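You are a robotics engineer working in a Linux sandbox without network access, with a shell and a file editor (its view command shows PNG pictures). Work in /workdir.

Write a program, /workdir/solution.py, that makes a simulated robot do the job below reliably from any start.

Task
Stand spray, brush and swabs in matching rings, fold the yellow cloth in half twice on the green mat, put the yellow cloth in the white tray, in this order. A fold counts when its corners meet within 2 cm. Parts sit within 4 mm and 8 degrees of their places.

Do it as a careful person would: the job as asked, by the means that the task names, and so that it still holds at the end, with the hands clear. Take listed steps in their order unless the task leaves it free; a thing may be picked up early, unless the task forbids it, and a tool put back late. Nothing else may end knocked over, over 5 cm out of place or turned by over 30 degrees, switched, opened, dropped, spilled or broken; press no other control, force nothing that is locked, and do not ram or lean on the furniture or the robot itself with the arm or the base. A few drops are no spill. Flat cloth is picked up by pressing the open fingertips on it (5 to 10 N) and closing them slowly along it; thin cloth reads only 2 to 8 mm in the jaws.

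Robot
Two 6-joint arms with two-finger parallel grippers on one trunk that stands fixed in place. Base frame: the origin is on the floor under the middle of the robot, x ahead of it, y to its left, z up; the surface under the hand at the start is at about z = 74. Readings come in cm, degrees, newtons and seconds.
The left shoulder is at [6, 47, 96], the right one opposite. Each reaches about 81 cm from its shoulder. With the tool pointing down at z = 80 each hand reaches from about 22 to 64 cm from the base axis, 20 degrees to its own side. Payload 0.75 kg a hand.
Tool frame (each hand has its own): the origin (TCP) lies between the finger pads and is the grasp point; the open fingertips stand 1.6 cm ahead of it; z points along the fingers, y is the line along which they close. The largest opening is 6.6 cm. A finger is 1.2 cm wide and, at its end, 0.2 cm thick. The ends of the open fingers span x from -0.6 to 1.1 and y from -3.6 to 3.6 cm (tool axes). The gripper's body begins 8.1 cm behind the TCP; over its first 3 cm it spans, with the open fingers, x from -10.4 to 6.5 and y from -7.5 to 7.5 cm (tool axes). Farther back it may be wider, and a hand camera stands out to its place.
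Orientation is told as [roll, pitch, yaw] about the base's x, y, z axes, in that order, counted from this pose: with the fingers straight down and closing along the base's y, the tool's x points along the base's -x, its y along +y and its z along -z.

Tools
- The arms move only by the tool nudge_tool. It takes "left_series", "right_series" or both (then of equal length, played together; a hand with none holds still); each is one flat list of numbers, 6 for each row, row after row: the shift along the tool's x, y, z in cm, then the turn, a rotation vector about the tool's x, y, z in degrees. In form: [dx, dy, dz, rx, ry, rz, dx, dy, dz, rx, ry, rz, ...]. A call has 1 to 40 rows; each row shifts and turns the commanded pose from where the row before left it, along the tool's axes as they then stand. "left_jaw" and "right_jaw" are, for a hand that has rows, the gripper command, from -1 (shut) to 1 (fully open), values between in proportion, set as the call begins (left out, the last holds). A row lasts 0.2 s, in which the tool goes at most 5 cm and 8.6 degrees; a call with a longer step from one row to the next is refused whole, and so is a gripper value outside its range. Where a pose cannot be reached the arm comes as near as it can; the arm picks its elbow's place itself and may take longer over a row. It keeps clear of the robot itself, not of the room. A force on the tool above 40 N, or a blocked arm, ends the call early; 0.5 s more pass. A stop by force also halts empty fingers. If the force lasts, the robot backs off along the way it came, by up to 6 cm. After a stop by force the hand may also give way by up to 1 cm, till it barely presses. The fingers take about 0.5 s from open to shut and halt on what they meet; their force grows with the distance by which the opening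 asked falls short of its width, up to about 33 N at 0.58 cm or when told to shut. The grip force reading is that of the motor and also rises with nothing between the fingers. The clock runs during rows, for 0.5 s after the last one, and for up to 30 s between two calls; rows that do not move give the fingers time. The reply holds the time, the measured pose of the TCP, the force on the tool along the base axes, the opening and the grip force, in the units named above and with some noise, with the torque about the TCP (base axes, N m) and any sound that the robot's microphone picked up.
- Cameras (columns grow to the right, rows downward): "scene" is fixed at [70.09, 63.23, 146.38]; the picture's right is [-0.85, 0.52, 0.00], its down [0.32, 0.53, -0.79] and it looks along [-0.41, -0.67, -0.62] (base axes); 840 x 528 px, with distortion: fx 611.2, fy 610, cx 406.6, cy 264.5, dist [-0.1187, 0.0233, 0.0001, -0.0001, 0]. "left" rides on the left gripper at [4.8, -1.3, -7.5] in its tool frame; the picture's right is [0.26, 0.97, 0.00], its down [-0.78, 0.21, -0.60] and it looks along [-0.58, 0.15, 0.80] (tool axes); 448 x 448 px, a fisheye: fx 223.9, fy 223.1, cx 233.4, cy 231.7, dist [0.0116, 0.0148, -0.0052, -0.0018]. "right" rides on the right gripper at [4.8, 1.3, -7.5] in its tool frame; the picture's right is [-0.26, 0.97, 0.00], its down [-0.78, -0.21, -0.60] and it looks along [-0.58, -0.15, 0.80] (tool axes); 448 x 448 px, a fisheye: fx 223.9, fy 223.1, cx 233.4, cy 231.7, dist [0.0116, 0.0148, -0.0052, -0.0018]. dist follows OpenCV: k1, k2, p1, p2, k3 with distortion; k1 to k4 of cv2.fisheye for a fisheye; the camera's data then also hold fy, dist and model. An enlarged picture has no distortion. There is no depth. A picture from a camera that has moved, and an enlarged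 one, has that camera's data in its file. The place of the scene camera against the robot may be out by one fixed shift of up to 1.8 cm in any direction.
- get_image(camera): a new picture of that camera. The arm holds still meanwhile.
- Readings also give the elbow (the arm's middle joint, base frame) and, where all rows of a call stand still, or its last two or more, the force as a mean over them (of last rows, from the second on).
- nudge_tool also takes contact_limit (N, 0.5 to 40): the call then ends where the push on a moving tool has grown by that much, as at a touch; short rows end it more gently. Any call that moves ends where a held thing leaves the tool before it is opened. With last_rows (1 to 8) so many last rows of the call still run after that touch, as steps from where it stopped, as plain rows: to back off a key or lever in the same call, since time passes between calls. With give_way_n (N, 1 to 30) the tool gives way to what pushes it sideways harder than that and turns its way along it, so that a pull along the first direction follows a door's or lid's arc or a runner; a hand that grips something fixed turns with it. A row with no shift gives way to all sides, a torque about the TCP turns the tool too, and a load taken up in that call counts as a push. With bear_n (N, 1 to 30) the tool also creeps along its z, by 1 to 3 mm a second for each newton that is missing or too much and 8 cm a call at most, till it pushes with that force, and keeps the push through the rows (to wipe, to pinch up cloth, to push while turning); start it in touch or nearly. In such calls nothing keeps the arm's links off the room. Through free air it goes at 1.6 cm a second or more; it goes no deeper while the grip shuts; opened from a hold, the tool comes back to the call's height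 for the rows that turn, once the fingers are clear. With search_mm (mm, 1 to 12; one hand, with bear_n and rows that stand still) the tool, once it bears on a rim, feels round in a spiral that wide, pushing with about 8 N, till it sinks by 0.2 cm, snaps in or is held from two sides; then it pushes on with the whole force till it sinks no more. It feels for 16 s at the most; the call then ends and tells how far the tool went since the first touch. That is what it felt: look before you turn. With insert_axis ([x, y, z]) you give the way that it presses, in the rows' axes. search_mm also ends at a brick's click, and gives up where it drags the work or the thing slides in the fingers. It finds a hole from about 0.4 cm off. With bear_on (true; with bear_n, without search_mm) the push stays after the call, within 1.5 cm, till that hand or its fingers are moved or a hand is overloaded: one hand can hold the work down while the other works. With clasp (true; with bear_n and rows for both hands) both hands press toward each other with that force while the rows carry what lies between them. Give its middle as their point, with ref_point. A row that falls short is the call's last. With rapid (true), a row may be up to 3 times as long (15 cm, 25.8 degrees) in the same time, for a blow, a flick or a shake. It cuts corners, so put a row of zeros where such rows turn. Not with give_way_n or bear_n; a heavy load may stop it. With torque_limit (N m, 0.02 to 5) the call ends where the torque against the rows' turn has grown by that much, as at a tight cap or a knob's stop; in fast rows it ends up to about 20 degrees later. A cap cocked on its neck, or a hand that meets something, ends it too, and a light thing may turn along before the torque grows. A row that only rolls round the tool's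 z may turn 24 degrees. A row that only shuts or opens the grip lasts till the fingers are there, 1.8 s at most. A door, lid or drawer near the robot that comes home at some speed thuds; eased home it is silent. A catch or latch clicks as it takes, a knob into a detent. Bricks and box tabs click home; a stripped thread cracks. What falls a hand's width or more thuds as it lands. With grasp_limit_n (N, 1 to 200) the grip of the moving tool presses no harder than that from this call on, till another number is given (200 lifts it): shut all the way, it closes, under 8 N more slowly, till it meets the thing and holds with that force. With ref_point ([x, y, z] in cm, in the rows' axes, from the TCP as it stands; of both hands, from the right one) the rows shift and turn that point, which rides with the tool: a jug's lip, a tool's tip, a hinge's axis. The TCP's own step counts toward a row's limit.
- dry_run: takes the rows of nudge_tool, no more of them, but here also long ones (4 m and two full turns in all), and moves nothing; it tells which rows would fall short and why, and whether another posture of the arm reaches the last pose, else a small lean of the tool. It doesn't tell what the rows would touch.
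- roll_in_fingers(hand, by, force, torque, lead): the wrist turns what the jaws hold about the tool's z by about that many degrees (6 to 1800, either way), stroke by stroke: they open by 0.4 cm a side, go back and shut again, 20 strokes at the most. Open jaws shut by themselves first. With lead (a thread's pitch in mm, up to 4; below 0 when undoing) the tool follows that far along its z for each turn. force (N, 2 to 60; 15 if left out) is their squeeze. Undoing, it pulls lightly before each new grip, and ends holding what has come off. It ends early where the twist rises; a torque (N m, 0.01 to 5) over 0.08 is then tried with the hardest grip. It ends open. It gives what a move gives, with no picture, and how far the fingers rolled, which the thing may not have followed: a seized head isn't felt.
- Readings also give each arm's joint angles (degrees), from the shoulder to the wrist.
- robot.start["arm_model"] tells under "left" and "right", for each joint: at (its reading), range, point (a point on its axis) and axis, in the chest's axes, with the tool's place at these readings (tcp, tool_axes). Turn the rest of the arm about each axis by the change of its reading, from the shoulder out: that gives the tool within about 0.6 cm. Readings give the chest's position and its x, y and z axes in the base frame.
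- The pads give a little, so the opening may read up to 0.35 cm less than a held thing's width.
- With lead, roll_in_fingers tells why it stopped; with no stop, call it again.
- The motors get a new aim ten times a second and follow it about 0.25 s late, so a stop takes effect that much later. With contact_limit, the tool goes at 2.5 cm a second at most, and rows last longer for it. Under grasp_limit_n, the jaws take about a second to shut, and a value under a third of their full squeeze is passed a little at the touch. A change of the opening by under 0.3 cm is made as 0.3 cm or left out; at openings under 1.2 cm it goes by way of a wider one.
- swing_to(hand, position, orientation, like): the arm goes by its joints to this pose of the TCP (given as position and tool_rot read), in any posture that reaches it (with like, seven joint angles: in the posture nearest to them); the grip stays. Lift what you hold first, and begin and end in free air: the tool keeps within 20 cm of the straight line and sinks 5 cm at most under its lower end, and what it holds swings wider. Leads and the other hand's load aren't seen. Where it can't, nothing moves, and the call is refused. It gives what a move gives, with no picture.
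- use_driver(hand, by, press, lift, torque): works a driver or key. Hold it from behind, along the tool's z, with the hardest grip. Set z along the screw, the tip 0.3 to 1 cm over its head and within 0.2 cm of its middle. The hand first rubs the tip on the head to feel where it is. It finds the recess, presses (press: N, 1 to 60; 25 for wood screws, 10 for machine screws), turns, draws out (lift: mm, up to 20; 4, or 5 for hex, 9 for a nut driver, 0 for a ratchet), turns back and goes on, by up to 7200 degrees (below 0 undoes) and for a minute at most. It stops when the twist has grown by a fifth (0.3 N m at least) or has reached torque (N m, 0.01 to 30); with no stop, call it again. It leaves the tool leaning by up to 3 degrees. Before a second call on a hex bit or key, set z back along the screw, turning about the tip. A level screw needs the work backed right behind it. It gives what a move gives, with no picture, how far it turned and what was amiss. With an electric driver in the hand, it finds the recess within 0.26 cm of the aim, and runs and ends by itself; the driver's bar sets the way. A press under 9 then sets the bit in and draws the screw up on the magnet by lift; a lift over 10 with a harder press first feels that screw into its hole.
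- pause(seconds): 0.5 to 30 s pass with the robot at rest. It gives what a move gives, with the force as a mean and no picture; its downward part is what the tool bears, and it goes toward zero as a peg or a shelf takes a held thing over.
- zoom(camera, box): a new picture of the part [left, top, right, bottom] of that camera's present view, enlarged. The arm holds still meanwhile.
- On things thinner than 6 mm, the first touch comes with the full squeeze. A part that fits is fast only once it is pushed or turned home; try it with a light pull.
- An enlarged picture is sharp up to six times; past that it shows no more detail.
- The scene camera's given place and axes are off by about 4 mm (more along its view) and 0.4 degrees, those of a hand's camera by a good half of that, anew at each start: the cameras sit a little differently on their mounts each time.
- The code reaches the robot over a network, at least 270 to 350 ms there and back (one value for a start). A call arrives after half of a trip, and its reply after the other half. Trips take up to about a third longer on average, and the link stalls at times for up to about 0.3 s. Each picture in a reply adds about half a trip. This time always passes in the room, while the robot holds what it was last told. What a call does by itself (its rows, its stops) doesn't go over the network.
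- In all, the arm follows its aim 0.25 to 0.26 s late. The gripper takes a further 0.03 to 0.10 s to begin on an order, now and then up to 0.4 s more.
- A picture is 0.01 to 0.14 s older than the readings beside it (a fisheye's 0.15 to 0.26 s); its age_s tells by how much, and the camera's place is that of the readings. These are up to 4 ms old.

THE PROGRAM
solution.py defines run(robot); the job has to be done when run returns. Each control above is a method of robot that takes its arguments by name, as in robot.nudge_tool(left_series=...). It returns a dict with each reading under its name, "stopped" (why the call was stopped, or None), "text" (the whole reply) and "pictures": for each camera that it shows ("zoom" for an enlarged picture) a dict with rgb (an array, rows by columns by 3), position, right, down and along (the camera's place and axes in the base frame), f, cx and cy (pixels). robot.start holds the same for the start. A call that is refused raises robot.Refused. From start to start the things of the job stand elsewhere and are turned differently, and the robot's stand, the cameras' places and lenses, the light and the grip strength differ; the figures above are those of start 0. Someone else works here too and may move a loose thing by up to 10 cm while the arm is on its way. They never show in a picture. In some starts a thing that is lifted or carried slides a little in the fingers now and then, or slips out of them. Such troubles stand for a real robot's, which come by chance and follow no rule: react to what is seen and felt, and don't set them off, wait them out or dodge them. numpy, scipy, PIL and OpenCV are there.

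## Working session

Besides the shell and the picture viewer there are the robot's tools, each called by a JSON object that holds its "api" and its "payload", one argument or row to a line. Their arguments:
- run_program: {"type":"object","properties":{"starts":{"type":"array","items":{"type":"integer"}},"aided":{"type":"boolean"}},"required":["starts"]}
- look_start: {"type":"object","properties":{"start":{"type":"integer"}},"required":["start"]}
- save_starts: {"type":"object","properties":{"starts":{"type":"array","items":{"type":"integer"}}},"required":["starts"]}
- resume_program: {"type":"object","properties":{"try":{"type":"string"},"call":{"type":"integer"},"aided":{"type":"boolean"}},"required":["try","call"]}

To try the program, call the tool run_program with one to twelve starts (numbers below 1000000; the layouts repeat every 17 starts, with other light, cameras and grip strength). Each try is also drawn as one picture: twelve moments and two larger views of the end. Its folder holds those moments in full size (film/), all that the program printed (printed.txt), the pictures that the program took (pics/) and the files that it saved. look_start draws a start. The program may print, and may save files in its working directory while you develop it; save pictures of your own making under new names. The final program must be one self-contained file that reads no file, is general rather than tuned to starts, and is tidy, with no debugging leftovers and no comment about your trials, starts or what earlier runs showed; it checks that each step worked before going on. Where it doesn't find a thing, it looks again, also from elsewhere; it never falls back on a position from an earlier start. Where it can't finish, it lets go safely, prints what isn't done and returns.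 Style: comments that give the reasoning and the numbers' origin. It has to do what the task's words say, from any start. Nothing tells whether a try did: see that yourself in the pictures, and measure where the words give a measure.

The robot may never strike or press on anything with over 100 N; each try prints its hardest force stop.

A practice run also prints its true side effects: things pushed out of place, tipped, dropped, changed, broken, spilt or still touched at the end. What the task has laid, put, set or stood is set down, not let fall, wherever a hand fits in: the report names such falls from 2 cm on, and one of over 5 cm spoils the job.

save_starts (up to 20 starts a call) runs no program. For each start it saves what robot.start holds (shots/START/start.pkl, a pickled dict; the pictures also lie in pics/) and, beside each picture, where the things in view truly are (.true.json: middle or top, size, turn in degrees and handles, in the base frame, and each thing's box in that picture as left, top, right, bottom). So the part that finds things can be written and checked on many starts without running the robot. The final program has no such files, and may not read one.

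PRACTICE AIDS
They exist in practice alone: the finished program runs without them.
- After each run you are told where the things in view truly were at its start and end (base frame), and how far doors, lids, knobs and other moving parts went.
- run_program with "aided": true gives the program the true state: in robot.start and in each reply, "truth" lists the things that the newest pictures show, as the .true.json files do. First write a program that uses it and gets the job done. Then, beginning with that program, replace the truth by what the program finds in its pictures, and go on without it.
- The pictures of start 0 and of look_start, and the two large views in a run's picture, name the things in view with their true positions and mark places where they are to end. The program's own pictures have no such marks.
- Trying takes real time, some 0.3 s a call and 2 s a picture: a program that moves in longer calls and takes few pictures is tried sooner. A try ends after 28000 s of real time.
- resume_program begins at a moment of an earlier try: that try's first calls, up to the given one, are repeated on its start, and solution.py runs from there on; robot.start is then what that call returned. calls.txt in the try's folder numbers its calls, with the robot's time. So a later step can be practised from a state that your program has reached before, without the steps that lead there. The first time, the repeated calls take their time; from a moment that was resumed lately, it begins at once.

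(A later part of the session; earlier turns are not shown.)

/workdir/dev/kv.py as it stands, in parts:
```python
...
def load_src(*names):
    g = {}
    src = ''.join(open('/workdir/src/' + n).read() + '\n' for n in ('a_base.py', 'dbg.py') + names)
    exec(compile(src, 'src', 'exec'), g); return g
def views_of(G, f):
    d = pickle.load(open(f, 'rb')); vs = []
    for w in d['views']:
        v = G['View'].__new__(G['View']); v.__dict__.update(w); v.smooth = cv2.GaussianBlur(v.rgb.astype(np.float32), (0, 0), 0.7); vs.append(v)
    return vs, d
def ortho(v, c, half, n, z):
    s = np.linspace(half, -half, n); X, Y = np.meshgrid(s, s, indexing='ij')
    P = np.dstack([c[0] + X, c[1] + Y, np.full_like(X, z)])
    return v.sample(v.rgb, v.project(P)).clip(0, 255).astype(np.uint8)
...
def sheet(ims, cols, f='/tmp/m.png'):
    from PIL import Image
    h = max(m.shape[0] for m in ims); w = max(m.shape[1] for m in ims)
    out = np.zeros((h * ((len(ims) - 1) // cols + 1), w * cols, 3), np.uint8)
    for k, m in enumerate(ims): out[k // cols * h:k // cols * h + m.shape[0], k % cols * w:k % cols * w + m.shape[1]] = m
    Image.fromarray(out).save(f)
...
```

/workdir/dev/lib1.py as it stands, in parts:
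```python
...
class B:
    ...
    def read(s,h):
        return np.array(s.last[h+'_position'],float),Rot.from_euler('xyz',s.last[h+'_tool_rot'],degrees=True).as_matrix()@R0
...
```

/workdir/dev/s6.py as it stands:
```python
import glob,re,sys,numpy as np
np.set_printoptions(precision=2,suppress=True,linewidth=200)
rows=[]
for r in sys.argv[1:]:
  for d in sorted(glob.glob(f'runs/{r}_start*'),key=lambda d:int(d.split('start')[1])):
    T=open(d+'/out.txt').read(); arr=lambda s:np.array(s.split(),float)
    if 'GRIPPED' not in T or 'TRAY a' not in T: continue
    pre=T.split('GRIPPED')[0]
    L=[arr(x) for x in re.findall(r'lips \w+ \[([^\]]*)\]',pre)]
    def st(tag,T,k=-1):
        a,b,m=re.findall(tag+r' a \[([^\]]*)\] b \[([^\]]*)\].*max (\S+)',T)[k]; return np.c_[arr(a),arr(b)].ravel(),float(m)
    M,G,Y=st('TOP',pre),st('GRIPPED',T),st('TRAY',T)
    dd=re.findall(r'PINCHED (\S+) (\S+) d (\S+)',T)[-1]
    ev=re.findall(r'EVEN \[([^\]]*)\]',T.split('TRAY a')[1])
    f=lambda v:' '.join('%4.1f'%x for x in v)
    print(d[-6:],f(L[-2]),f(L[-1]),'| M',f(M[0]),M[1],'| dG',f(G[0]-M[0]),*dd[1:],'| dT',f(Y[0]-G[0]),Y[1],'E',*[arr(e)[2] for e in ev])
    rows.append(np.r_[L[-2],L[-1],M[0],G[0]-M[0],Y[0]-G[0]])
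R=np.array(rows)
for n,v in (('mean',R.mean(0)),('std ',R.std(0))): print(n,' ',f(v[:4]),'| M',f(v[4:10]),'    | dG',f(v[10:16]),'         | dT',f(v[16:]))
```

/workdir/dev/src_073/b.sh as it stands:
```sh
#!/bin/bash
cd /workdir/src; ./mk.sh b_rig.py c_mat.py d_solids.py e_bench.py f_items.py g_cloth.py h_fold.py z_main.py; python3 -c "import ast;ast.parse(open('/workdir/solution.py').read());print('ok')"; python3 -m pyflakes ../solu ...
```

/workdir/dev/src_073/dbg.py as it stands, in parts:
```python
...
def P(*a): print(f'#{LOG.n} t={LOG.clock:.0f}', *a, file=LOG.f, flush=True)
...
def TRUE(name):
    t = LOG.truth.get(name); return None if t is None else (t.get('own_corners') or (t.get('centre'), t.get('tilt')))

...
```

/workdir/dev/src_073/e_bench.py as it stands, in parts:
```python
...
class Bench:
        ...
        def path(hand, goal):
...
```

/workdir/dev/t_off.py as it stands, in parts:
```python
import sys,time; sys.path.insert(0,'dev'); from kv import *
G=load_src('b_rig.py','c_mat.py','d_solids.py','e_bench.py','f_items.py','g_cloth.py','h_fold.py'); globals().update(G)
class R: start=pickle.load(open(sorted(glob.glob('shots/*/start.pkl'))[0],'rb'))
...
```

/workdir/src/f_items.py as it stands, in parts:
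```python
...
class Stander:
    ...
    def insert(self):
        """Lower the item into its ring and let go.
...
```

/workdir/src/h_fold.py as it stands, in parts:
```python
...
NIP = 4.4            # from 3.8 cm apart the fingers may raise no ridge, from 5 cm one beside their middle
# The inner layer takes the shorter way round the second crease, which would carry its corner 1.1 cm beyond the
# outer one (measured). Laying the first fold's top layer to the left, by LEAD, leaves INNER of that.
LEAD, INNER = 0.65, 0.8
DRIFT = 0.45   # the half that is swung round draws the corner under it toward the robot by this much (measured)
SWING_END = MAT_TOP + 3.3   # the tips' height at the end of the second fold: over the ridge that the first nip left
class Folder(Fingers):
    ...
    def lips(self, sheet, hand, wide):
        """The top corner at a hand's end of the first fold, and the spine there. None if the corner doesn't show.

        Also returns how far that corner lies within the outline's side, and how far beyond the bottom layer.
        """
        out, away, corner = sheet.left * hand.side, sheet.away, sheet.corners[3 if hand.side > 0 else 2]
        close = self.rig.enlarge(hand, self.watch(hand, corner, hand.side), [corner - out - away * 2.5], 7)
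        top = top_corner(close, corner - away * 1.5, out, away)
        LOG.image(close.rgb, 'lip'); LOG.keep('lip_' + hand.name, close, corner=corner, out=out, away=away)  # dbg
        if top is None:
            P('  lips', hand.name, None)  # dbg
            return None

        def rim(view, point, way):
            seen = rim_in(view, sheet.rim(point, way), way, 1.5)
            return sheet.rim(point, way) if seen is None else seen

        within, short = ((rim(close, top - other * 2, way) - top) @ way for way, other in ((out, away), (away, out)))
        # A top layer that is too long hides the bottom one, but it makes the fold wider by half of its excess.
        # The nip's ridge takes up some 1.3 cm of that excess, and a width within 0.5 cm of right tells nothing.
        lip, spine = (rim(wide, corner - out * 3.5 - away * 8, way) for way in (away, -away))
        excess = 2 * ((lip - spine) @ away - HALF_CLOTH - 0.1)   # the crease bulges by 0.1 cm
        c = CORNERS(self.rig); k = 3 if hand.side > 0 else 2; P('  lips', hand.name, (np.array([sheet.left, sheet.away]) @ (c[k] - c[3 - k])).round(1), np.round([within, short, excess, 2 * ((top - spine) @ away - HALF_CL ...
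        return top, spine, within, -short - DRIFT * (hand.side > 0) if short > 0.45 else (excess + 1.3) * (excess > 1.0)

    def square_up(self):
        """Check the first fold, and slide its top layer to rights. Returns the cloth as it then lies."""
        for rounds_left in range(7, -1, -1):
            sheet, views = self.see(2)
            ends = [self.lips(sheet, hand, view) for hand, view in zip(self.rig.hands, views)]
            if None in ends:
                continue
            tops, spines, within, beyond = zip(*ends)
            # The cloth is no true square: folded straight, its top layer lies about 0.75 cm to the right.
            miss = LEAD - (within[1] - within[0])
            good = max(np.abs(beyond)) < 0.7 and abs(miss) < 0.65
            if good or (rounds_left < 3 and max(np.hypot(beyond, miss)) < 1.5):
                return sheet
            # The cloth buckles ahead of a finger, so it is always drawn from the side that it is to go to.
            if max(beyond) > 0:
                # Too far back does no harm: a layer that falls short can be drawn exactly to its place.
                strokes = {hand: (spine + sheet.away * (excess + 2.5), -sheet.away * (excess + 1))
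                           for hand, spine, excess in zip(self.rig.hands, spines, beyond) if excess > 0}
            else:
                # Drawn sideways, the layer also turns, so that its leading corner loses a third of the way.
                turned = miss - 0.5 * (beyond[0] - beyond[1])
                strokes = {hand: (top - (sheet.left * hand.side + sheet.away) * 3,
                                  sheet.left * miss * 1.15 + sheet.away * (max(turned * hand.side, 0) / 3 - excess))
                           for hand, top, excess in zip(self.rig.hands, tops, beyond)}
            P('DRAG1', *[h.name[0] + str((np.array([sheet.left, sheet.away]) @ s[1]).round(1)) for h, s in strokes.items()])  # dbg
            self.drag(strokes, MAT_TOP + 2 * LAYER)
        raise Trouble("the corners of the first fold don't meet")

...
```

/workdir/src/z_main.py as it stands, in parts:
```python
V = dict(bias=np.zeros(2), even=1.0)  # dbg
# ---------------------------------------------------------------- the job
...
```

```bash
cd /workdir; python3 dev/s6.py 074; for s in 100040 100049 100050; do echo == $s; grep -E "carry|Trouble|Error|text" runs/074_start$s/out.txt | cut -c1-120;  grep -E "TOP|  top|EVEN|GRIPPED|TRAY|stroke" runs/074_start$s/out.txt | cut -c1-100 | sed -n '/TOP/,$p'; done
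```

```text
100040  0.7  0.1  0.9 -0.1 | M  0.8 -0.6  1.1  0.3  0.1  0.3 1.2 | dG  0.0  0.0 -0.3  0.2 -0.2  0.2 0.29 1.5 | dT -0.5 -0.1 -0.5  0.0 -0.2  0.0 1.4 E 0.7
100050  0.5 -0.3  0.7  0.0 | M  0.7 -0.7  0.0 -0.4  0.2 -0.8 1.1 | dG  0.0  0.1  0.2 -0.1  0.2  0.0 0.3 1.5 | dT  0.1 -0.1  0.0  0.2 -0.1  0.1 1.2 E 1.1
mean    0.6 -0.1  0.8 -0.1 | M  0.8 -0.6  0.6 -0.1  0.2 -0.2     | dG  0.0  0.0 -0.1  0.1  0.0  0.1          | dT -0.2 -0.1 -0.2  0.1 -0.2  0.1
std     0.1  0.2  0.1  0.1 | M  0.1  0.0  0.6  0.3  0.1  0.6     | dG  0.0  0.0  0.2  0.1  0.2  0.1          | dT  0.3  0.0  0.2  0.1  0.0  0.1
== 100040
#16 t=23 carry 5.199999999999999 10.0 0 32 room 3.5
#44 t=72 carry 3.5999999999999996 8.5 0 46 room 2.5
#72 t=120 carry 2.8 8.5 0 39 room 2.6
#111 t=187    text: None ['right hand out of reach, approached as far as the arm can: row 11 (row 11: joint 2 at its end
#172 t=286 TOP a [ 0.8 -1.8 -2.5] b [-0.6  1.2  1.1] z [1.5 1.4] max 3.9 c0 [43.5 23.3 74.3]
#172 t=286   top [-3.7  1.  -0.   0.1]
#175 t=289 TOP a [0.8 0.6 0. ] b [-0.6 -0.1 -0.2] z [2.1 1.9] max 2.2 c0 [43.5 23.3 74.3]
#175 t=289   top [-1.2 -0.2 -0.   0.1]
#178 t=292 TOP a [0.8 0.8 0.2] b [-0.6 -0.1 -0.2] z [1.4 1.3] max 1.6 c0 [43.5 23.3 74.3]
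#178 t=292   top [-0.8 -0.2 -0.2  0.1]
#189 t=308 TOP a [0.8 1.1 0.1] b [-0.6  0.3  0.3] z [0.2 0.4] max 1.2 c0 [43.5 23.3 74.3]
#189 t=308 EVEN [ 1.1 -0.1  0.9]
#208 t=340 GRIPPED a [ 0.8  0.8 -0.1] b [-0.6  0.5  0.5] z [0.2 0.4] max 1.5 c0 [43.5 23.3 74.3]
#216 t=362 TRAY a [ 0.3  0.3 -0.3] b [-0.7  0.5  0.5] z [0.2 0.4] max 1.4 c0 [ 46.6 -17.6  74.5]
#223 t=369 TOP a [ 0.3  0.3 -0.3] b [-0.7  0.5  0.5] z [0.2 0.4] max 1.4 c0 [ 46.6 -17.6  74.5]
#223 t=369 EVEN [ 0.8 -0.1  0.7]
== 100049
#16 t=24 carry 5.199999999999999 10.0 0 27 room 3.4
#44 t=77 carry 3.5999999999999996 8.5 0 45 room 2.7
#72 t=125 carry 2.8 8.5 0 38 room 2.6
#206 t=350 Trouble the four corners of the cloth were not seen to meet
#161 t=283 TOP a [ 0.2 -6.2 -4.5] b [0.4 5.5 3.3] z [0.1 0.4] max 8.3 c0 [43.9 19.  74.3]
#161 t=283   top [-4.8  2.8 -0.   2.1]
#164 t=286 TOP a [ 0.2 -4.5 -3. ] b [0.4 4.6 2.2] z [0.1 0.1] max 6.4 c0 [43.9 19.  74.3]
#164 t=286   top [-3.2  1.7 -0.   2.3]
#167 t=290 TOP a [ 0.3 -2.3 -1. ] b [0.4 3.4 0.8] z [0.1 0.4] max 4.1 c0 [43.9 19.  74.3]
#167 t=290   top [-1.3  0.4  0.   2.4]
#170 t=293 TOP a [ 0.3 -1.2 -0.2] b [ 0.3  2.4 -0.6] z [0.3 0.4] max 3.2 c0 [43.9 19.  74.3]
#170 t=293   top [-0.5 -1.1  0.1  2.9]
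#173 t=296 TOP a [ 0.4 -0.2  0.4] b [ 0.1  0.9 -2.2] z [0.4 0.4] max 3.2 c0 [43.9 19.  74.3]
#173 t=296   top [ 0.1 -2.6  0.2  3. ]
#184 t=313 TOP a [ 0.6 -0.1  0.4] b [-0.1  0.7 -2.2] z [0.4 0.4] max 2.9 c0 [43.9 19.  74.3]
#184 t=313 EVEN [-0.5  2.8  2.7]
#184 t=313   stroke left 0 0 29.6
#195 t=332 TOP a [ 0.4 -0.6 -0.3] b [ 0.5  1.8 -0.2] z [0.2 0.5] max 2.0 c0 [43.9 19.  74.3]
#195 t=332 EVEN [-0.3  2.   1.9]
#195 t=332   stroke left 0 0 29.0
#206 t=350 TOP a [ 0.3 -0.9 -0.7] b [0.5 2.5 0.9] z [0.1 0.5] max 2.7 c0 [43.9 19.  74.3]
#206 t=350 EVEN [-0.1  1.6  2.4]
== 100050
#16 t=24 carry 5.199999999999999 10.0 -6 -3 room 3.0
#44 t=81 carry 3.5999999999999996 8.5 0 45 room 2.5
#72 t=129 carry 2.8 8.5 0 43 room 2.7
#161 t=300 TOP a [ 0.6 -2.8 -2.7] b [-0.5  2.1  1.9] z [0.2 0.5] max 4.3 c0 [44.3 15.  74.3]
#161 t=300   top [-3.3  2.3  0.1  0. ]
#164 t=304 TOP a [ 0.6 -1.2 -1.1] b [-0.6  0.9  0.7] z [0.  0.2] max 2.4 c0 [44.3 15.  74.3]
#164 t=304   top [-1.7  1.2  0.2  0. ]
#167 t=307 TOP a [ 0.7 -0.7 -0.5] b [-0.7  0.2 -0.4] z [0.1 0.4] max 1.7 c0 [44.3 15.  74.3]
#167 t=307   top [-1.1 -0.1  0.2  0.3]
#170 t=310 TOP a [ 0.7 -0.4 -0.2] b [-0.7 -0.2 -0.8] z [0.2 0.5] max 1.2 c0 [44.3 15.  74.3]
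#170 t=310   top [-0.8 -0.5  0.2  0.7]
#173 t=313 TOP a [ 0.7 -0.2  0.1] b [-0.7 -0.3 -0.9] z [0.2 0.6] max 1.1 c0 [44.3 15.  74.3]
#173 t=313   top [-0.5 -0.6  0.2  0.7]
#184 t=331 TOP a [0.7 0.  0.2] b [-0.7 -0.4 -0.8] z [0.3 0.8] max 1.1 c0 [44.3 15.  74.3]
#184 t=331 EVEN [ 0.7 -0.2  0.9]
#203 t=366 GRIPPED a [0.7 0.2 0.4] b [-0.6 -0.5 -0.8] z [0.5 1.1] max 1.4 c0 [44.3 15.  74.3]
#211 t=388 TRAY a [0.8 0.2 0.3] b [-0.7 -0.3 -0.7] z [0.7 0.9] max 1.2 c0 [ 46.1 -27.2  74.5]
#218 t=395 TOP a [0.8 0.2 0.3] b [-0.7 -0.3 -0.7] z [0.7 0.9] max 1.2 c0 [ 46.1 -27.2  74.5]
#218 t=395 EVEN [ 0.8 -0.2  1.1]
```

```bash
cd /workdir; grep -E "lips|DRAG1|SEE|rim|touch|PINCHED|SHEAR" runs/074_start100049/out.txt | cut -c1-120; ls runs/074_start100049/pics | tail -32 | grep png | tr '\n' ' '; ls runs/074_start100049/*.pkl | xargs -n1 basename | tr '\n' ' '; grep -hE "PINCHED -|SHEAR" runs/07[034]_*/out.txt | paste - - | awk '{print $4,$5,$7,$15,$16,$17,$18,$19,$20,$21,$22,$23}' | tr '\n' ';'
```

```text
#94 t=162 SEE 1 [33.18 32.93] [47.16  6.09] 2.6
#99 t=176   touch left 0 [-0.13  0.05  0.1 ] [-7.6, 4.1, 10.4]
#99 t=176   touch right 0 [ 0.16  0.15 -0.11] [-3.3, -2.3, 14.0]
#114 t=213 SEE 2 [17.4 33.2] [35.86  1.84] 0.0
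#118 t=217   lips left [-1.4 -2.5] [ 1.   2.4 -0.1 -4.5]
#122 t=221   lips right [-1.4 -2.7] [-0.1  2.7  2.4 -2.5]
#122 t=221 DRAG1 l[2.  3.4] r[2.  2.7]
#127 t=233   touch left 0 [ 0.09 -0.06 -0.08] [1.8, -2.1, 5.5]
#127 t=233   touch right 0 [-0.08 -0.08 -0.25] [-2.6, -1.6, 7.7]
#134 t=241 SEE 2 [17.  32.6] [37.11  2.19] 0.0
#138 t=245   lips left [0.2 0.5] [-0.   0.3  0.  -0.4]
#142 t=249   lips right [0.3 0.4] [ 0.2  0.2 -1.4 -1.7]
#148 t=258   rim [1.2  0.05]
#150 t=264   touch right -20 [0.38 0.   0.04] [-5.4, -6.2, 9.1]
#156 t=271 PINCHED -20 0.22 d 2.1
#157 t=271 SHEAR (1.8, 2, 32, 4) [-0.1 -0.2] [-0.1  0.1] [0.3 0.4]
#188 t=324   touch left 0 [-0.06  0.04 -0.3 ] [-2.3, 1.6, 8.5]
#199 t=343   touch left 0 [ 0.09  0.02 -0.15] [-0.2, 0.4, 7.0]
194_scene.png 196_zoom.png 197_scene.png 199_zoom.png 200_scene.png 210_left.png 211_zoom.png 212_scene.png 214_left.png 222_left.png 223_zoom.png 224_scene.png 226_left.png 233_left.png 234_zoom.png 236_scene.png keep_094_see.pkl keep_097_hover1_left.pkl keep_097_hover1_right.pkl keep_114_see.pkl keep_117_lip_left.pkl keep_121_lip_right.pkl keep_134_see.pkl keep_137_lip_left.pkl keep_141_lip_right.pkl keep_148_hover_right.pkl keep_160_top.pkl keep_163_top.pkl keep_166_top.pkl keep_169_top.pkl keep_172_top.pkl keep_183_top.pkl keep_194_top.pkl keep_205_top.pkl log.pkl -22 0.21 2.2 [-0. -0.1] [0. 0.] [0.2 0.1]   ;-24 0.24 2.1 [ 0. -0.3] [-0.2 -0.2] [0.1 0.2]  ;-22 0.22 2.0 [-0. -0.2] [-0.1 -0.2] [0.1 0.2]   ;-20 0.22 1.9 [0. 0.] [-0.1 0. ] [0.1 0.3]  ;-22 0.23 2.0 [-0. -0.2] [-0. -0.1] [-0.2 -0.1]   ;-24 0.22 2.1 [0. 0.] [0. 0.] [0.1 0.2]   ;-26 0.23 1.6 [-0.1 -0.4] [-0.2 -0.3] [0.1 0.3]   ;-24 0.21 2.0 [0. 0.] [-0. -0.1] [0.1 0.1]   ;-22 0.23 2.2 [ 0.1 -0.1] [ 0. -0.1] [-0.2 -0. ];-22 0.26 2.0 [0. 0.] [0. 0.] [0.1 0.1]   ;-24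 0.26 2.1 [-0. -0.1] [0. 0.] [0. 0.1]   ;-20 0.24 2.2 [0. 0.] [-0. 0.1] [0.1 0. ]  ;-24 0.25 2.1 [ 0. -0.1] [0. 0.] [0.4 0.2]  ;-22 0.25 2.2 [ 0. -0.1] [-0.1 0.1] [0.4 0.1]  ;-24 0.23 2.2 [-0.1 0. ] [-0.1 0.1] [-0.1 0.1]  ;-22 0.27 2.2 [-0. -0.2] [-0.1 0. ] [0.1 0.1]  ;-22 0.23 1.9 [-0.1 -0. ] [0. 0.] [-0.2 0.1]  ;-22 0.24 2.1 [0. 0.] [-0. -0.1] [0. 0.3]   ;-24 0.24 2.0 [ 0. -0.2] [-0.1 -0. ] [-0.1 -0. ];-24 0.23 2.3 [-0. -0.2] [-0.1 -0.1] [ 0.2 -0. ] ;-20 0.24 2.0 [ 0. -0.2] [-0.1 -0.1] [-0. 0.1]  ;-22 0.23 2.3 [ 0. -0.2] [-0.1 -0.1] [0.1 0.1]  ;-24 0.24 2.1 [-0. -0.2] [0. 0.] [0.2 0.2]   ;-24 0.23 2.1 [-0. -0.1] [-0.1 -0.1] [ 0.1 -0. ] ;-20 0.3 2.4 [ 0. -0.1] [-0.3 0.1] [ 0.9 -0.1] ;-20 0.22 2.1 [-0.1 -0.2] [-0.1 0.1] [0.3 0.4]   ;-20 0.26 2.0 [ 0. -0.1] [-0. 0.1] [0.7 0. ] ;
```

```bash
cd /workdir; for d in runs/07[34]_*; do echo -n "$(basename $d | cut -c1-3,13-) $(grep -m1 ' rim ' $d/out.txt | cut -d' ' -f5-) ; "; done; echo; cat > dev/hv.py <<'E'
import sys; sys.path.insert(0,'dev'); from kv import *
G=load_src('b_rig.py','c_mat.py')
ims=[]
for r in sys.argv[1:]:
    f=sorted(glob.glob(f'runs/{r}/keep_*_hover_right.pkl'))[0]; vs,d=views_of(G,f)
    c=np.array(d['truth']['own_corners'][1]); c=c+[-12,3,0]
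    m=ortho(vs[0],c,8,400,74.5); cv2.putText(m,r[:3]+r[-4:],(3,14),0,.5,(0,0,0)); ims.append(m)
sheet(ims,3)
E
python3 dev/hv.py 074_start100049 073_start100040 073_start100049 074_start100040 074_start100050 073_start100044
```

```text
073039 rim [0.35 0.2 ] ; 073040 rim [0.65 0.05] ; 073041 rim [0.15 0.1 ] ; 073042 rim [-0.05 -0.05] ; 073043 rim [-0.4 -0.1] ; 073044 rim [-0.3 -0.2] ; 073045 rim [0.2  0.05] ; 073046 rim [ 0.35 -0.07] ; 073047 rim [ 0.35 -0.04] ; 073048 rim [ 0.1 -0.1] ; 073049 rim [ 0.55 -0.02] ; 073050 rim [ 0.05 -0.05] ; 074040 rim [1.23 0.27] ; 074049 rim [1.2  0.05] ; 074050 rim [ 0.96 -0.21] ; 
```

View /tmp/m.png

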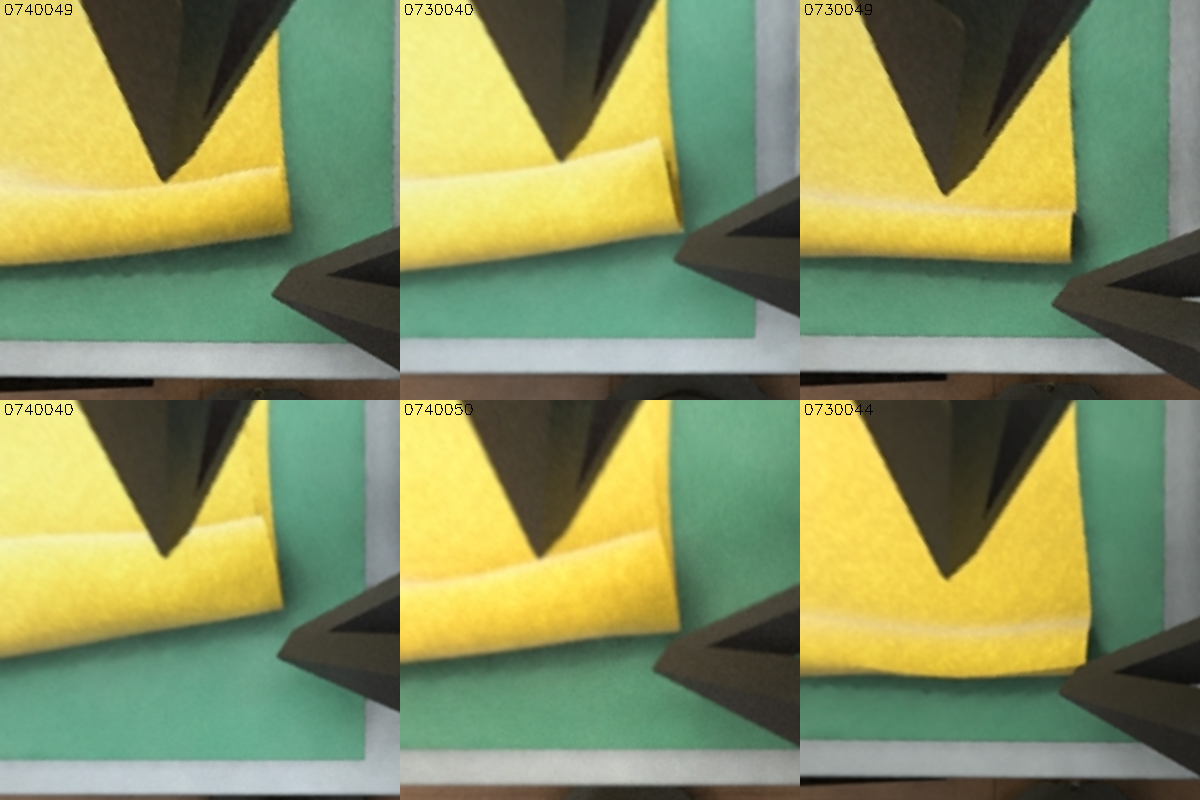

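```bash
cd /workdir; for d in runs/07[0234]_*; do [ -f $d/out.txt ] && echo "$(basename $d | cut -c1-3,13-) $(grep 'lips right' $d/out.txt | tail -1 | cut -d' ' -f7-) $(grep -m1 ' rim ' $d/out.txt | cut -d' ' -f5-) $(grep -m1 '  top ' $d/out.txt | awk '{print $NF}')"; done
```

```text
070027 [0.2 0.1] [0.1 0.1 0.  0. ] rim [-0.1  -0.05] -0.1]
070028 [0.1 0.2] [ 0.1  0.2 -0.4 -0.6] rim [0.3  0.15] 0.4]
070029 [0.1 0.2] [ 0.   0.1 -0.2 -0.3] rim [-0.25 -0.1 ] 0.3]
070030 [0.1 0.3] [ 0.1  0.2 -0.7 -0.7] rim [-0.55  0.  ] 0.2]
070031 [-0.2 -0.1] [ 0.1  0.2 -0.7 -0.7] rim [-0.   -0.15] ]
070032 [0.1 0.2] [ 0.1  0.2 -0.1 -0.5] rim [0.6  0.11] 0.1]
070033 [0.1 0.3] [ 0.1  0.1  0.  -0.4] rim [0.1 0.2] 0.2]
070034 [0.1 0.1] [ 0.1  0.1 -0.6 -0.7] rim [-0.2   0.05] ]
070035 [-0.2 -0. ] [ 0.   0.1 -0.8 -0.9] rim [0.05 0.1 ] ]
070036 [0.1 0.1] [ 0.   0.1 -0.4 -0.6] rim [ 0.   -0.05] ]
070037 [0.  0.1] [ 0.1  0.3 -0.2 -0.6] rim [0.05 0.25] 0.3]
070038 [0.1 0. ] [ 0.1  0.1 -0.7 -0.6] rim [-0.05 -0.1 ] 0.5]
072027 [1.  0.3] [ 0.9  0.3 -4.4 -4.8] rim [1.28 0.22] 0.6]
072033 [-0.1  0.1] [ 0.1  0.2  0.2 -0.3] rim [0.  0.1] 0.2]
073039 [0.4 0.2] [ 0.1  0.2 -0.7 -0.7] rim [0.35 0.2 ] 0.2]
073040 [0.4 0.1] [-0.   0.3 -2.9 -3.6] rim [0.65 0.05] 1.7]
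073041 [-0.1  0.1] [ 0.1  0.2 -0.2 -0.6] rim [0.15 0.1 ] -0.2]
073042 [0.1 0.1] [ 0.2  0.3 -0.6 -1.1] rim [-0.05 -0.05] 0.2]
073043 [-0.2  0.1] [ 0.1  0.2 -0.4 -0.4] rim [-0.4 -0.1] -0.1]
073044 [0.  0.3] [ 0.1  0.2 -0.3 -0.3] rim [-0.3 -0.2] 0.2]
073045 [-0.1 -0. ] [-0.   0.2 -0.9 -1.3] rim [0.2  0.05] 0.1]
073046 [ 0.2 -0. ] [ 0.1  0.1 -0.8 -0.7] rim [ 0.35 -0.07] 0.2]
073047 [-0.   0.1] [ 0.1  0.1 -0.5 -0.5] rim [ 0.35 -0.04] 0.2]
073048 [0.1 0.1] [ 0.1  0.3 -0.4 -0.9] rim [ 0.1 -0.1] 0.4]
073049 [0.2 0.2] [ 0.1  0.2 -0.9 -1. ] rim [ 0.55 -0.02] 0.1]
073050 [ 0.1 -0. ] [ 0.1  0.2 -0.1 -0.4] rim [ 0.05 -0.05] ]
074040 [ 0.9 -0.1] [ 0.8  0.2 -5.7 -5.9] rim [1.23 0.27] 0.1]
074049 [0.3 0.4] [ 0.2  0.2 -1.4 -1.7] rim [1.2  0.05] 2.1]
074050 [0.7 0. ] [ 0.7  0.4 -3.2 -3.8] rim [ 0.96 -0.21] ]
```

```bash
cd /workdir/src; cat > ../dev/ed.py <<'E'
def sub(f, a, b):
    f = '/workdir/src/' + f
    s = open(f).read(); assert s.count(a) == 1, (f, a, s.count(a)); open(f, 'w').write(s.replace(a, b))
E
python3 - <<'E'
import sys; sys.path.insert(0,'../dev'); from ed import sub
sub('h_fold.py', '''# The inner layer takes the shorter way round the second crease, which would carry its corner 1.1 cm beyond the
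# outer one (measured). Laying the first fold's top layer to the left, by LEAD, leaves INNER of that.
LEAD, INNER = 0.65, 0.8
''', '''# The first fold's top layer is aimed LEAD to the left, and SLACK short at its right end. Drawn any farther, it
# would turn the spine up there, and the pinch for the second fold could miss the inner layer.
LEAD, SLACK = 0.35, 0.4
INNER = 1.0    # the inner layer takes the shorter way round the second crease, and ends so far beyond the outer one
''')
sub('h_fold.py', '''        return top, spine, within, -short - DRIFT * (hand.side > 0) if short > 0.45 else (excess + 1.3) * (excess > 1.0)
''', '''        if hand.side < 0 and short < 1.0 and excess < -1.2:   # a spine that is turned up makes the fold look narrow
            P('STANDS')  # dbg
            return top, spine, within, 0.7
        return top, spine, within, SLACK * (hand.side < 0) - short if short > 0.45 else (excess + 1.3) * (excess > 1.0)
''')
sub('h_fold.py', '''            if max(beyond) > 0:
''', '''            if max(beyond) > 0.1:
''')
sub('h_fold.py', '''zip(self.rig.hands, spines, beyond) if excess > 0}''', '''zip(self.rig.hands, spines, beyond) if excess > 0.1}''')
sub('z_main.py', 'even=1.0', 'even=0.9')
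E
./b.sh; cat x_undo.py
```

```text
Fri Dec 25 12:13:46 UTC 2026
ok
python3.13: No module named pyflakes
V = dict(bias=np.zeros(2), p2=((1.8, 2, 35, 4), (2.9, 2, 30, 5))[VAR % 2])
def run(robot):
    robot = LOG.wrap(robot)
    bench = Bench(robot); f = Folder(bench); rig = bench.rig
    try:
        bench.survey()
        bench.find_tray()
        def once():
            del f.square_up; return f.see(2)[0]
        f.square_up = once
        f.second_fold()
    except Trouble as trouble:
        P('Trouble', trouble)
    except Exception:
        import traceback; P('Error', traceback.format_exc()[-900:].replace('\n', ' '))
    LOG.save()
```

{"api": "run_program", "payload": {
  "starts": [100049,100051,100052,100053,100054,100055,100056,100057],
  "aided": true
}}

```text
start 100049: the program ran to its end; ended at 442 s after 249 calls; force stops 0; side effects: none; picture: runs/075_start100049/film.png
truly, at the start (base frame, cm): screen spray middle [63.7, -40.5, 79.6], turned -136.0 degrees; dust brush middle [59.7, -25.6, 78.2], turned -145.0 degrees; swab tube middle [68.8, -22.5, 78.0], turned -136.0 degrees; yellow cloth middle [47.5, 6.2, 74.3], its own corners [[29.7, 21.9, 74.3], [32.0, -10.4, 74.3], [64.2, -8.8, 74.3], [62.0, 23.4, 74.3]], 100% lying open; green mat top [47.3, 3.0, 74.2], turned 90.0 degrees; white tray top [39.1, -30.0, 74.4], turned 90.0 degrees; white tray middle [41.8, -30.0, 75.7], turned -90.0 degrees; battery cell middle [38.8, -48.0, 75.5], turned 90.0 degrees; battery cell middle [34.8, -48.0, 75.5], turned -90.0 degrees; battery cell middle [42.8, -48.0, 75.5], turned 90.0 degrees; battery cell middle [46.8, -48.0, 75.5], turned -90.0 degrees; cell rest middle [44.8, -48.0, 74.5], turned -90.0 degrees; battery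 cell middle [50.8, -48.0, 75.5], turned -90.0 degrees; battery cell middle [54.8, -48.0, 75.5], turned 90.0 degrees; lower battery shell middle [44.8, -69.0, 74.6], turned -90.0 degrees
truly, at the end (base frame, cm): screen spray middle [52.0, -23.4, 80.0], turned -114.0 degrees; dust brush middle [52.0, -30.2, 78.6], turned 175.0 degrees; swab tube middle [52.0, -36.3, 78.4], turned -117.0 degrees; yellow cloth middle [38.5, -29.0, 74.9], its own corners [[45.9, -21.3, 74.5], [45.9, -21.1, 74.9], [46.2, -20.2, 74.8], [45.1, -21.5, 74.7]], 29% lying open; green mat top [47.3, 3.0, 74.2], turned 90.0 degrees; white tray top [39.1, -29.9, 74.4], turned 90.0 degrees; white tray middle [41.8, -29.9, 75.7], turned -90.0 degrees; battery cell middle [34.8, -48.0, 75.5], turned -90.0 degrees; battery cell middle [38.8, -48.0, 75.5], turned 90.0 degrees; battery cell middle [42.8, -48.0, 75.5], turned 90.0 degrees; cell rest middle [44.8, -48.0, 74.5], turned -90.0 degrees; battery cell middle [46.8, -48.0, 75.5], turned -90.0 degrees; port board middle [48.8, 53.8, 75.6], turned -90.0 degrees; battery cell middle [50.8, -48.0, 75.5], turned -90.0 degrees; battery cell middle [54.8, -48.0, 75.5], turned 90.0 degrees; loudspeaker middle [54.7, 53.8, 75.7], turned -90.0 degrees
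The job is done.

start 100051: the program ran to its end; ended at 429 s after 238 calls; force stops 0; side effects: none; picture: runs/075_start100051/film.png
truly, at the start (base frame, cm): screen spray middle [61.7, -24.2, 79.6], turned 8.0 degrees; dust brush middle [62.6, -29.8, 78.2], turned 40.0 degrees; swab tube middle [70.8, -25.1, 78.0], turned -26.0 degrees; yellow cloth middle [49.1, 4.6, 74.3], its own corners [[30.7, 19.5, 74.3], [34.2, -12.6, 74.3], [66.4, -9.7, 74.3], [62.9, 22.4, 74.3]], 100% lying open; green mat top [47.3, 8.0, 74.2], turned 90.0 degrees; white tray top [39.1, -25.0, 74.4], turned 90.0 degrees; minus contact middle [35.6, -83.1, 75.5], turned -90.0 degrees; bridge contact middle [42.2, -83.1, 75.5], turned -90.0 degrees; contact rest middle [44.8, -85.5, 74.5], turned -90.0 degrees; lower battery shell middle [44.8, -64.0, 74.6], turned -90.0 degrees; upper battery shell middle [56.3, -64.0, 74.7], turned -90.0 degrees; battery cell middle [34.8, -43.0, 75.5], turned -90.0 degrees
truly, at the end (base frame, cm): screen spray middle [52.0, -18.7, 80.0], turned 60.0 degrees; dust brush middle [52.0, -25.3, 78.6], turned 70.0 degrees; swab tube middle [52.0, -31.5, 78.4], turned 3.0 degrees; yellow cloth middle [39.0, -25.2, 74.9], its own corners [[46.6, -17.1, 74.5], [46.9, -17.5, 74.9], [46.5, -16.8, 74.8], [45.7, -17.4, 74.7]], 27% lying open; green mat top [47.3, 8.0, 74.2], turned 90.0 degrees; white tray top [39.1, -25.0, 74.4], turned 90.0 degrees; white tray middle [41.8, -25.0, 75.7], turned -90.0 degrees; battery cell middle [34.8, -43.0, 75.5], turned -90.0 degrees; battery cell middle [38.8, -43.0, 75.5], turned 90.0 degrees; battery cell middle [42.8, -43.0, 75.5], turned 90.0 degrees; cell rest middle [44.8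, -43.0, 74.5], turned -90.0 degrees; battery cell middle [46.8, -43.0, 75.5], turned -90.0 degrees; port board middle [48.8, 58.8, 75.6], turned -90.0 degrees; battery cell middle [50.8, -43.0, 75.5], turned -90.0 degrees; battery cell middle [54.8, -43.0, 75.5], turned 90.0 degrees; loudspeaker middle [54.7, 58.8, 75.7], turned -90.0 degrees
The job is done.

start 100052: the program ran to its end; ended at 429 s after 229 calls; force stops 0; side effects: none; picture: runs/075_start100052/film.png
truly, at the start (base frame, cm): screen spray middle [67.1, -28.9, 79.6], turned -89.0 degrees; dust brush middle [61.1, -39.8, 78.2], turned 88.0 degrees; swab tube middle [60.5, -25.8, 78.0], turned -92.0 degrees; yellow cloth middle [49.2, 7.8, 74.3], its own corners [[32.6, 24.6, 74.3], [32.7, -7.7, 74.3], [65.0, -8.3, 74.3], [64.9, 24.0, 74.3]], 100% lying open; green mat top [47.3, 8.0, 74.2], turned 90.0 degrees; white tray top [39.1, -25.0, 74.4], turned 90.0 degrees; battery cell middle [42.8, -43.0, 75.5], turned 90.0 degrees; battery cell middle [38.8, -43.0, 75.5], turned 90.0 degrees; battery cell middle [46.8, -43.0, 75.5], turned -90.0 degrees; battery cell middle [34.8, -43.0, 75.5], turned -90.0 degrees; battery cell middle [50.8, -43.0, 75.5], turned -90.0 degrees; cell rest middle [44.8, -43.0, 74.5], turned -90.0 degrees; battery cell middle [54.8, -43.0, 75.5], turned 90.0 degrees; white tray middle [41.8, -25.0, 75.7], turned -90.0 degrees; lower battery shell middle [44.8, -64.0, 74.6], turned -90.0 degrees; upper battery shell middle [56.3, -64.0, 74.7], turned -90.0 degrees
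truly, at the end (base frame, cm): screen spray middle [51.9, -18.5, 80.0], turned -61.0 degrees; dust brush middle [51.8, -25.0, 78.6], turned 126.0 degrees; swab tube middle [51.9, -31.2, 78.4], turned -123.0 degrees; yellow cloth middle [39.8, -25.4, 74.8], its own corners [[48.3, -18.3, 74.5], [48.4, -18.9, 74.9], [48.0, -18.3, 74.9], [47.7, -18.2, 74.7]], 26% lying open; green mat top [47.3, 8.0, 74.2], turned 90.0 degrees; white tray top [39.1, -24.9, 74.4], turned 90.0 degrees; white tray middle [41.8, -24.9, 75.7], turned -90.0 degrees; battery cell middle [34.8, -43.0, 75.5], turned -90.0 degrees; battery cell middle [38.8, -43.0, 75.5], turned 90.0 degrees; battery cell middle [42.8, -43.0, 75.5], turned 90.0 degrees; cell rest middle [44.8, -43.0, 74.5], turned -90.0 degrees; battery cell middle [46.8, -43.0, 75.5], turned -90.0 degrees; port board middle [48.8, 58.8, 75.6], turned -90.0 degrees; battery cell middle [50.8, -43.0, 75.5], turned -90.0 degrees; battery cell middle [54.8, -43.0, 75.5], turned 90.0 degrees; loudspeaker middle [54.7, 58.8, 75.7], turned -90.0 degrees
The job is done.

start 100053: the program ran to its end; ended at 467 s after 267 calls; force stops 0; side effects: none; picture: runs/075_start100053/film.png
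truly, at the start (base frame, cm): screen spray middle [59.1, -27.2, 79.6], turned 175.0 degrees; dust brush middle [71.4, -20.6, 78.2], turned 16.0 degrees; swab tube middle [63.7, -17.4, 78.0], turned 33.0 degrees; yellow cloth middle [46.0, 5.9, 74.3], its own corners [[28.0, 21.3, 74.3], [30.7, -10.9, 74.3], [62.9, -8.9, 74.3], [60.3, 23.3, 74.3]], 100% lying open; green mat top [47.3, 8.0, 74.2], turned 90.0 degrees; white tray top [39.1, -25.0, 74.4], turned 90.0 degrees; white tray middle [41.8, -25.0, 75.7], turned -90.0 degrees; battery cell middle [38.8, -43.0, 75.5], turned 90.0 degrees; battery cell middle [34.8, -43.0, 75.5], turned -90.0 degrees; battery cell middle [42.8, -43.0, 75.5], turned 90.0 degrees; battery cell middle [46.8, -43.0, 75.5], turned -90.0 degrees; cell rest middle [44.8, -43.0, 74.5], turned -90.0 degrees; battery cell middle [50.8, -43.0, 75.5], turned -90.0 degrees; battery cell middle [54.8, -43.0, 75.5], turned 90.0 degrees
truly, at the end (base frame, cm): screen spray middle [52.1, -18.6, 80.0], turned -173.0 degrees; dust brush middle [52.1, -25.1, 78.6], turned 47.0 degrees; swab tube middle [52.1, -31.3, 78.4], turned 37.0 degrees; yellow cloth middle [38.9, -25.7, 74.8], its own corners [[46.9, -17.7, 74.5], [46.4, -18.1, 75.0], [46.5, -18.0, 74.8], [46.3, -17.6, 74.6]], 26% lying open; green mat top [47.3, 8.0, 74.2], turned 90.0 degrees; white tray top [39.2, -25.0, 74.4], turned 90.0 degrees; white tray middle [41.9, -25.0, 75.7], turned -90.0 degrees; battery cell middle [34.8, -43.0, 75.5], turned -90.0 degrees; battery cell middle [38.8, -43.0, 75.5], turned 90.0 degrees; battery cell middle [42.8, -43.0, 75.5], turned 90.0 degrees; cell rest middle [44.8, -43.0, 74.5], turned -90.0 degrees; battery cell middle [46.8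, -43.0, 75.5], turned -90.0 degrees; port board middle [48.8, 58.8, 75.6], turned -90.0 degrees; battery cell middle [50.8, -43.0, 75.5], turned -90.0 degrees; loudspeaker middle [54.7, 58.8, 75.7], turned -90.0 degrees; battery cell middle [54.8, -43.0, 75.5], turned 90.0 degrees
The job is done.

start 100054: the program ran to its end; ended at 322 s after 185 calls; force stops 0; side effects: none; picture: runs/075_start100054/film.png
truly, at the start (base frame, cm): screen spray middle [60.0, -22.8, 79.6], turned 149.0 degrees; dust brush middle [60.8, -35.2, 78.2], turned -93.0 degrees; swab tube middle [68.4, -33.7, 78.0], turned -13.0 degrees; yellow cloth middle [45.0, 10.9, 74.3], its own corners [[26.7, 25.9, 74.3], [30.1, -6.2, 74.3], [62.2, -3.5, 74.3], [58.8, 28.6, 74.3]], 100% lying open; green mat top [47.3, 8.0, 74.2], turned 90.0 degrees; white tray top [39.1, -25.0, 74.4], turned 90.0 degrees; battery cell middle [38.8, -43.0, 75.5], turned 90.0 degrees; battery cell middle [42.8, -43.0, 75.5], turned 90.0 degrees; battery cell middle [34.8, -43.0, 75.5], turned -90.0 degrees; battery cell middle [46.8, -43.0, 75.5], turned -90.0 degrees; cell rest middle [44.8, -43.0, 74.5], turned -90.0 degrees; battery cell middle [50.8, -43.0, 75.5], turned -90.0 degrees; white tray middle [41.8, -25.0, 75.7], turned -90.0 degrees; battery cell middle [54.8, -43.0, 75.5], turned 90.0 degrees; lower battery shell middle [44.8, -64.0, 74.6], turned -90.0 degrees; upper battery shell middle [56.3, -64.0, 74.7], turned -90.0 degrees
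truly, at the end (base frame, cm): screen spray middle [52.3, -18.7, 80.0], turned 156.0 degrees; dust brush middle [52.3, -25.2, 78.6], turned -61.0 degrees; swab tube middle [52.1, -31.5, 78.4], turned 18.0 degrees; yellow cloth middle [37.5, 15.1, 74.7], its own corners [[45.9, 22.0, 74.3], [45.4, 22.9, 74.5], [44.8, 24.1, 74.3], [45.4, 21.6, 74.5]], 28% lying open; green mat top [47.3, 8.0, 74.2], turned 90.0 degrees; white tray top [39.4, -24.8, 74.4], turned 89.0 degrees; white tray middle [42.1, -24.9, 75.7], turned -91.0 degrees; battery cell middle [34.8, -43.0, 75.5], turned -90.0 degrees; battery cell middle [38.8, -43.0, 75.5], turned 90.0 degrees; battery cell middle [42.8, -43.0, 75.5], turned 90.0 degrees; cell rest middle [44.8, -43.0, 74.5], turned -90.0 degrees; battery cell middle [46.8, -43.0, 75.5], turned -90.0 degrees; port board middle [48.8, 58.8, 75.6], turned -90.0 degrees; battery cell middle [50.8, -43.0, 75.5], turned -90.0 degrees; loudspeaker middle [54.7, 58.8, 75.7], turned -90.0 degrees; battery cell middle [54.8, -43.0, 75.5], turned 90.0 degrees
Stopped: the four corners of the cloth were not seen to meet. Not done: fold it in half again; put it in the tray.

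start 100055: the program ran to its end; ended at 572 s after 354 calls; force stops 1, the hardest at 40 N; side effects: none; picture: runs/075_start100055/film.png
truly, at the start (base frame, cm): screen spray middle [68.1, -14.7, 79.6], turned 152.0 degrees; dust brush middle [72.3, -28.3, 78.2], turned -13.0 degrees; swab tube middle [62.2, -30.9, 78.0], turned -96.0 degrees; yellow cloth middle [45.4, 7.4, 74.3], its own corners [[27.6, 23.0, 74.3], [29.9, -9.2, 74.3], [62.2, -7.6, 74.3], [59.8, 24.7, 74.3]], 100% lying open; green mat top [47.3, 8.0, 74.2], turned 90.0 degrees; white tray top [39.1, -25.0, 74.4], turned 90.0 degrees; white tray middle [41.8, -25.0, 75.7], turned -90.0 degrees; battery cell middle [38.8, -43.0, 75.5], turned 90.0 degrees; battery cell middle [42.8, -43.0, 75.5], turned 90.0 degrees; battery cell middle [34.8, -43.0, 75.5], turned -90.0 degrees; battery cell middle [46.8, -43.0, 75.5], turned -90.0 degrees; cell rest middle [44.8, -43.0, 74.5], turned -90.0 degrees; battery cell middle [50.8, -43.0, 75.5], turned -90.0 degrees; battery cell middle [54.8, -43.0, 75.5], turned 90.0 degrees
truly, at the end (base frame, cm): screen spray middle [52.0, -18.7, 80.0], turned -180.0 degrees; dust brush middle [52.1, -25.1, 78.6], turned 67.0 degrees; swab tube middle [52.0, -31.3, 78.4], turned -69.0 degrees; yellow cloth middle [38.3, -24.7, 74.9], its own corners [[46.3, -16.8, 74.5], [46.1, -17.6, 75.0], [46.0, -16.8, 74.9], [45.5, -16.7, 74.6]], 26% lying open; green mat top [47.3, 8.0, 74.2], turned 90.0 degrees; white tray top [39.2, -25.0, 74.4], turned 90.0 degrees; white tray middle [41.9, -25.0, 75.7], turned -90.0 degrees; battery cell middle [34.8, -43.0, 75.5], turned -90.0 degrees; battery cell middle [38.8, -43.0, 75.5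], turned 90.0 degrees; battery cell middle [42.8, -43.0, 75.5], turned 90.0 degrees; cell rest middle [44.8, -43.0, 74.5], turned -90.0 degrees; battery cell middle [46.8, -43.0, 75.5], turned -90.0 degrees; port board middle [48.8, 58.8, 75.6], turned -90.0 degrees; battery cell middle [50.8, -43.0, 75.5], turned -90.0 degrees; loudspeaker middle [54.7, 58.8, 75.7], turned -90.0 degrees; battery cell middle [54.8, -43.0, 75.5], turned 90.0 degrees
The job is done.

start 100056: the program ran to its end; ended at 523 s after 311 calls; force stops 0; side effects: none; picture: runs/075_start100056/film.png
truly, at the start (base frame, cm): screen spray middle [59.4, -21.9, 79.6], turned -11.0 degrees; dust brush middle [61.1, -36.8, 78.2], turned 155.0 degrees; swab tube middle [58.9, -27.8, 78.0], turned -26.0 degrees; yellow cloth middle [45.3, 7.2, 74.3], its own corners [[26.5, 21.6, 74.3], [31.0, -10.4, 74.3], [63.0, -6.6, 74.3], [58.5, 25.4, 74.3]], 100% lying open; green mat top [47.3, 8.0, 74.2], turned 90.0 degrees; white tray top [39.1, -25.0, 74.4], turned 90.0 degrees; white tray middle [41.8, -25.0, 75.7], turned -90.0 degrees; battery cell middle [38.8, -43.0, 75.5], turned 90.0 degrees; battery cell middle [42.8, -43.0, 75.5], turned 90.0 degrees; battery cell middle [34.8, -43.0, 75.5], turned -90.0 degrees; battery cell middle [46.8, -43.0, 75.5], turned -90.0 degrees; cell rest middle [44.8, -43.0, 74.5], turned -90.0 degrees; battery cell middle [50.8, -43.0, 75.5], turned -90.0 degrees; battery cell middle [54.8, -43.0, 75.5], turned 90.0 degrees
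truly, at the end (base frame, cm): screen spray middle [51.9, -18.5, 80.0], turned 59.0 degrees; dust brush middle [52.1, -25.2, 78.6], turned -175.0 degrees; swab tube middle [52.1, -31.4, 78.4], turned -45.0 degrees; yellow cloth middle [38.4, -25.2, 74.9], its own corners [[46.1, -17.4, 74.5], [46.0, -17.3, 74.9], [45.6, -16.4, 74.9], [45.3, -17.5, 74.7]], 27% lying open; green mat top [47.3, 8.0, 74.2], turned 90.0 degrees; white tray top [39.1, -25.0, 74.4], turned 90.0 degrees; white tray middle [41.8, -25.0, 75.7], turned -90.0 degrees; battery cell middle [34.8, -43.0, 75.5], turned -90.0 degrees; battery cell middle [38.8, -43.0, 75.5], turned 90.0 degrees; battery cell middle [42.8, -43.0, 75.5], turned 90.0 degrees; cell rest middle [44.8, -43.0, 74.5], turned -90.0 degrees; battery cell middle [46.8, -43.0, 75.5], turned -90.0 degrees; port board middle [48.8, 58.8, 75.6], turned -90.0 degrees; battery cell middle [50.8, -43.0, 75.5], turned -90.0 degrees; loudspeaker middle [54.7, 58.8, 75.7], turned -90.0 degrees; battery cell middle [54.8, -43.0, 75.5], turned 90.0 degrees
The job is done.

start 100057: the program ran to its end; ended at 531 s after 320 calls; force stops 0; side effects: none; picture: runs/075_start100057/film.png
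truly, at the start (base frame, cm): screen spray middle [67.5, -30.7, 79.6], turned 66.0 degrees; dust brush middle [62.2, -31.6, 78.2], turned 88.0 degrees; swab tube middle [62.9, -17.7, 78.0], turned 175.0 degrees; yellow cloth middle [49.0, 7.6, 74.3], its own corners [[30.0, 21.7, 74.3], [34.9, -10.2, 74.3], [66.9, -6.0, 74.3], [62.0, 26.0, 74.3]], 100% lying open; green mat top [47.3, 8.0, 74.2], turned 90.0 degrees; white tray top [39.1, -25.0, 74.4], turned 90.0 degrees; minus contact middle [35.6, -83.1, 75.5], turned -90.0 degrees; bridge contact middle [42.2, -83.1, 75.5], turned -90.0 degrees; contact rest middle [44.8, -85.5, 74.5], turned -90.0 degrees; lower battery shell middle [44.8, -64.0, 74.6], turned -90.0 degrees; upper battery shell middle [56.3, -64.0, 74.7], turned -90.0 degrees; battery cell middle [34.8, -43.0, 75.5], turned -90.0 degrees; battery cell middle [38.8, -43.0, 75.5], turned 90.0 degrees
truly, at the end (base frame, cm): screen spray middle [52.1, -18.5, 80.0], turned 96.0 degrees; dust brush middle [51.9, -25.2, 78.6], turned 119.0 degrees; swab tube middle [51.9, -31.4, 78.4], turned -176.0 degrees; yellow cloth middle [38.6, -24.3, 74.8], its own corners [[46.5, -16.1, 74.5], [46.1, -17.1, 75.0], [45.9, -16.4, 74.8], [45.5, -15.8, 74.7]], 26% lying open; green mat top [47.3, 8.0, 74.2], turned 90.0 degrees; white tray top [39.1, -25.0, 74.4], turned 90.0 degrees; white tray middle [41.8, -25.0, 75.7], turned -90.0 degrees; battery cell middle [34.8, -43.0, 75.5], turned -90.0 degrees; battery cell middle [38.8, -43.0, 75.5], turned 90.0 degrees; battery cell middle [42.8, -43.0, 75.5], turned 90.0 degrees; cell rest middle [44.8, -43.0, 74.5], turned -90.0 degrees; battery cell middle [46.8, -43.0, 75.5], turned -90.0 degrees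; port board middle [48.8, 58.8, 75.6], turned -90.0 degrees; battery cell middle [50.8, -43.0, 75.5], turned -90.0 degrees; loudspeaker middle [54.7, 58.8, 75.7], turned -90.0 degrees; battery cell middle [54.8, -43.0, 75.5], turned 90.0 degrees
The job is done.
```

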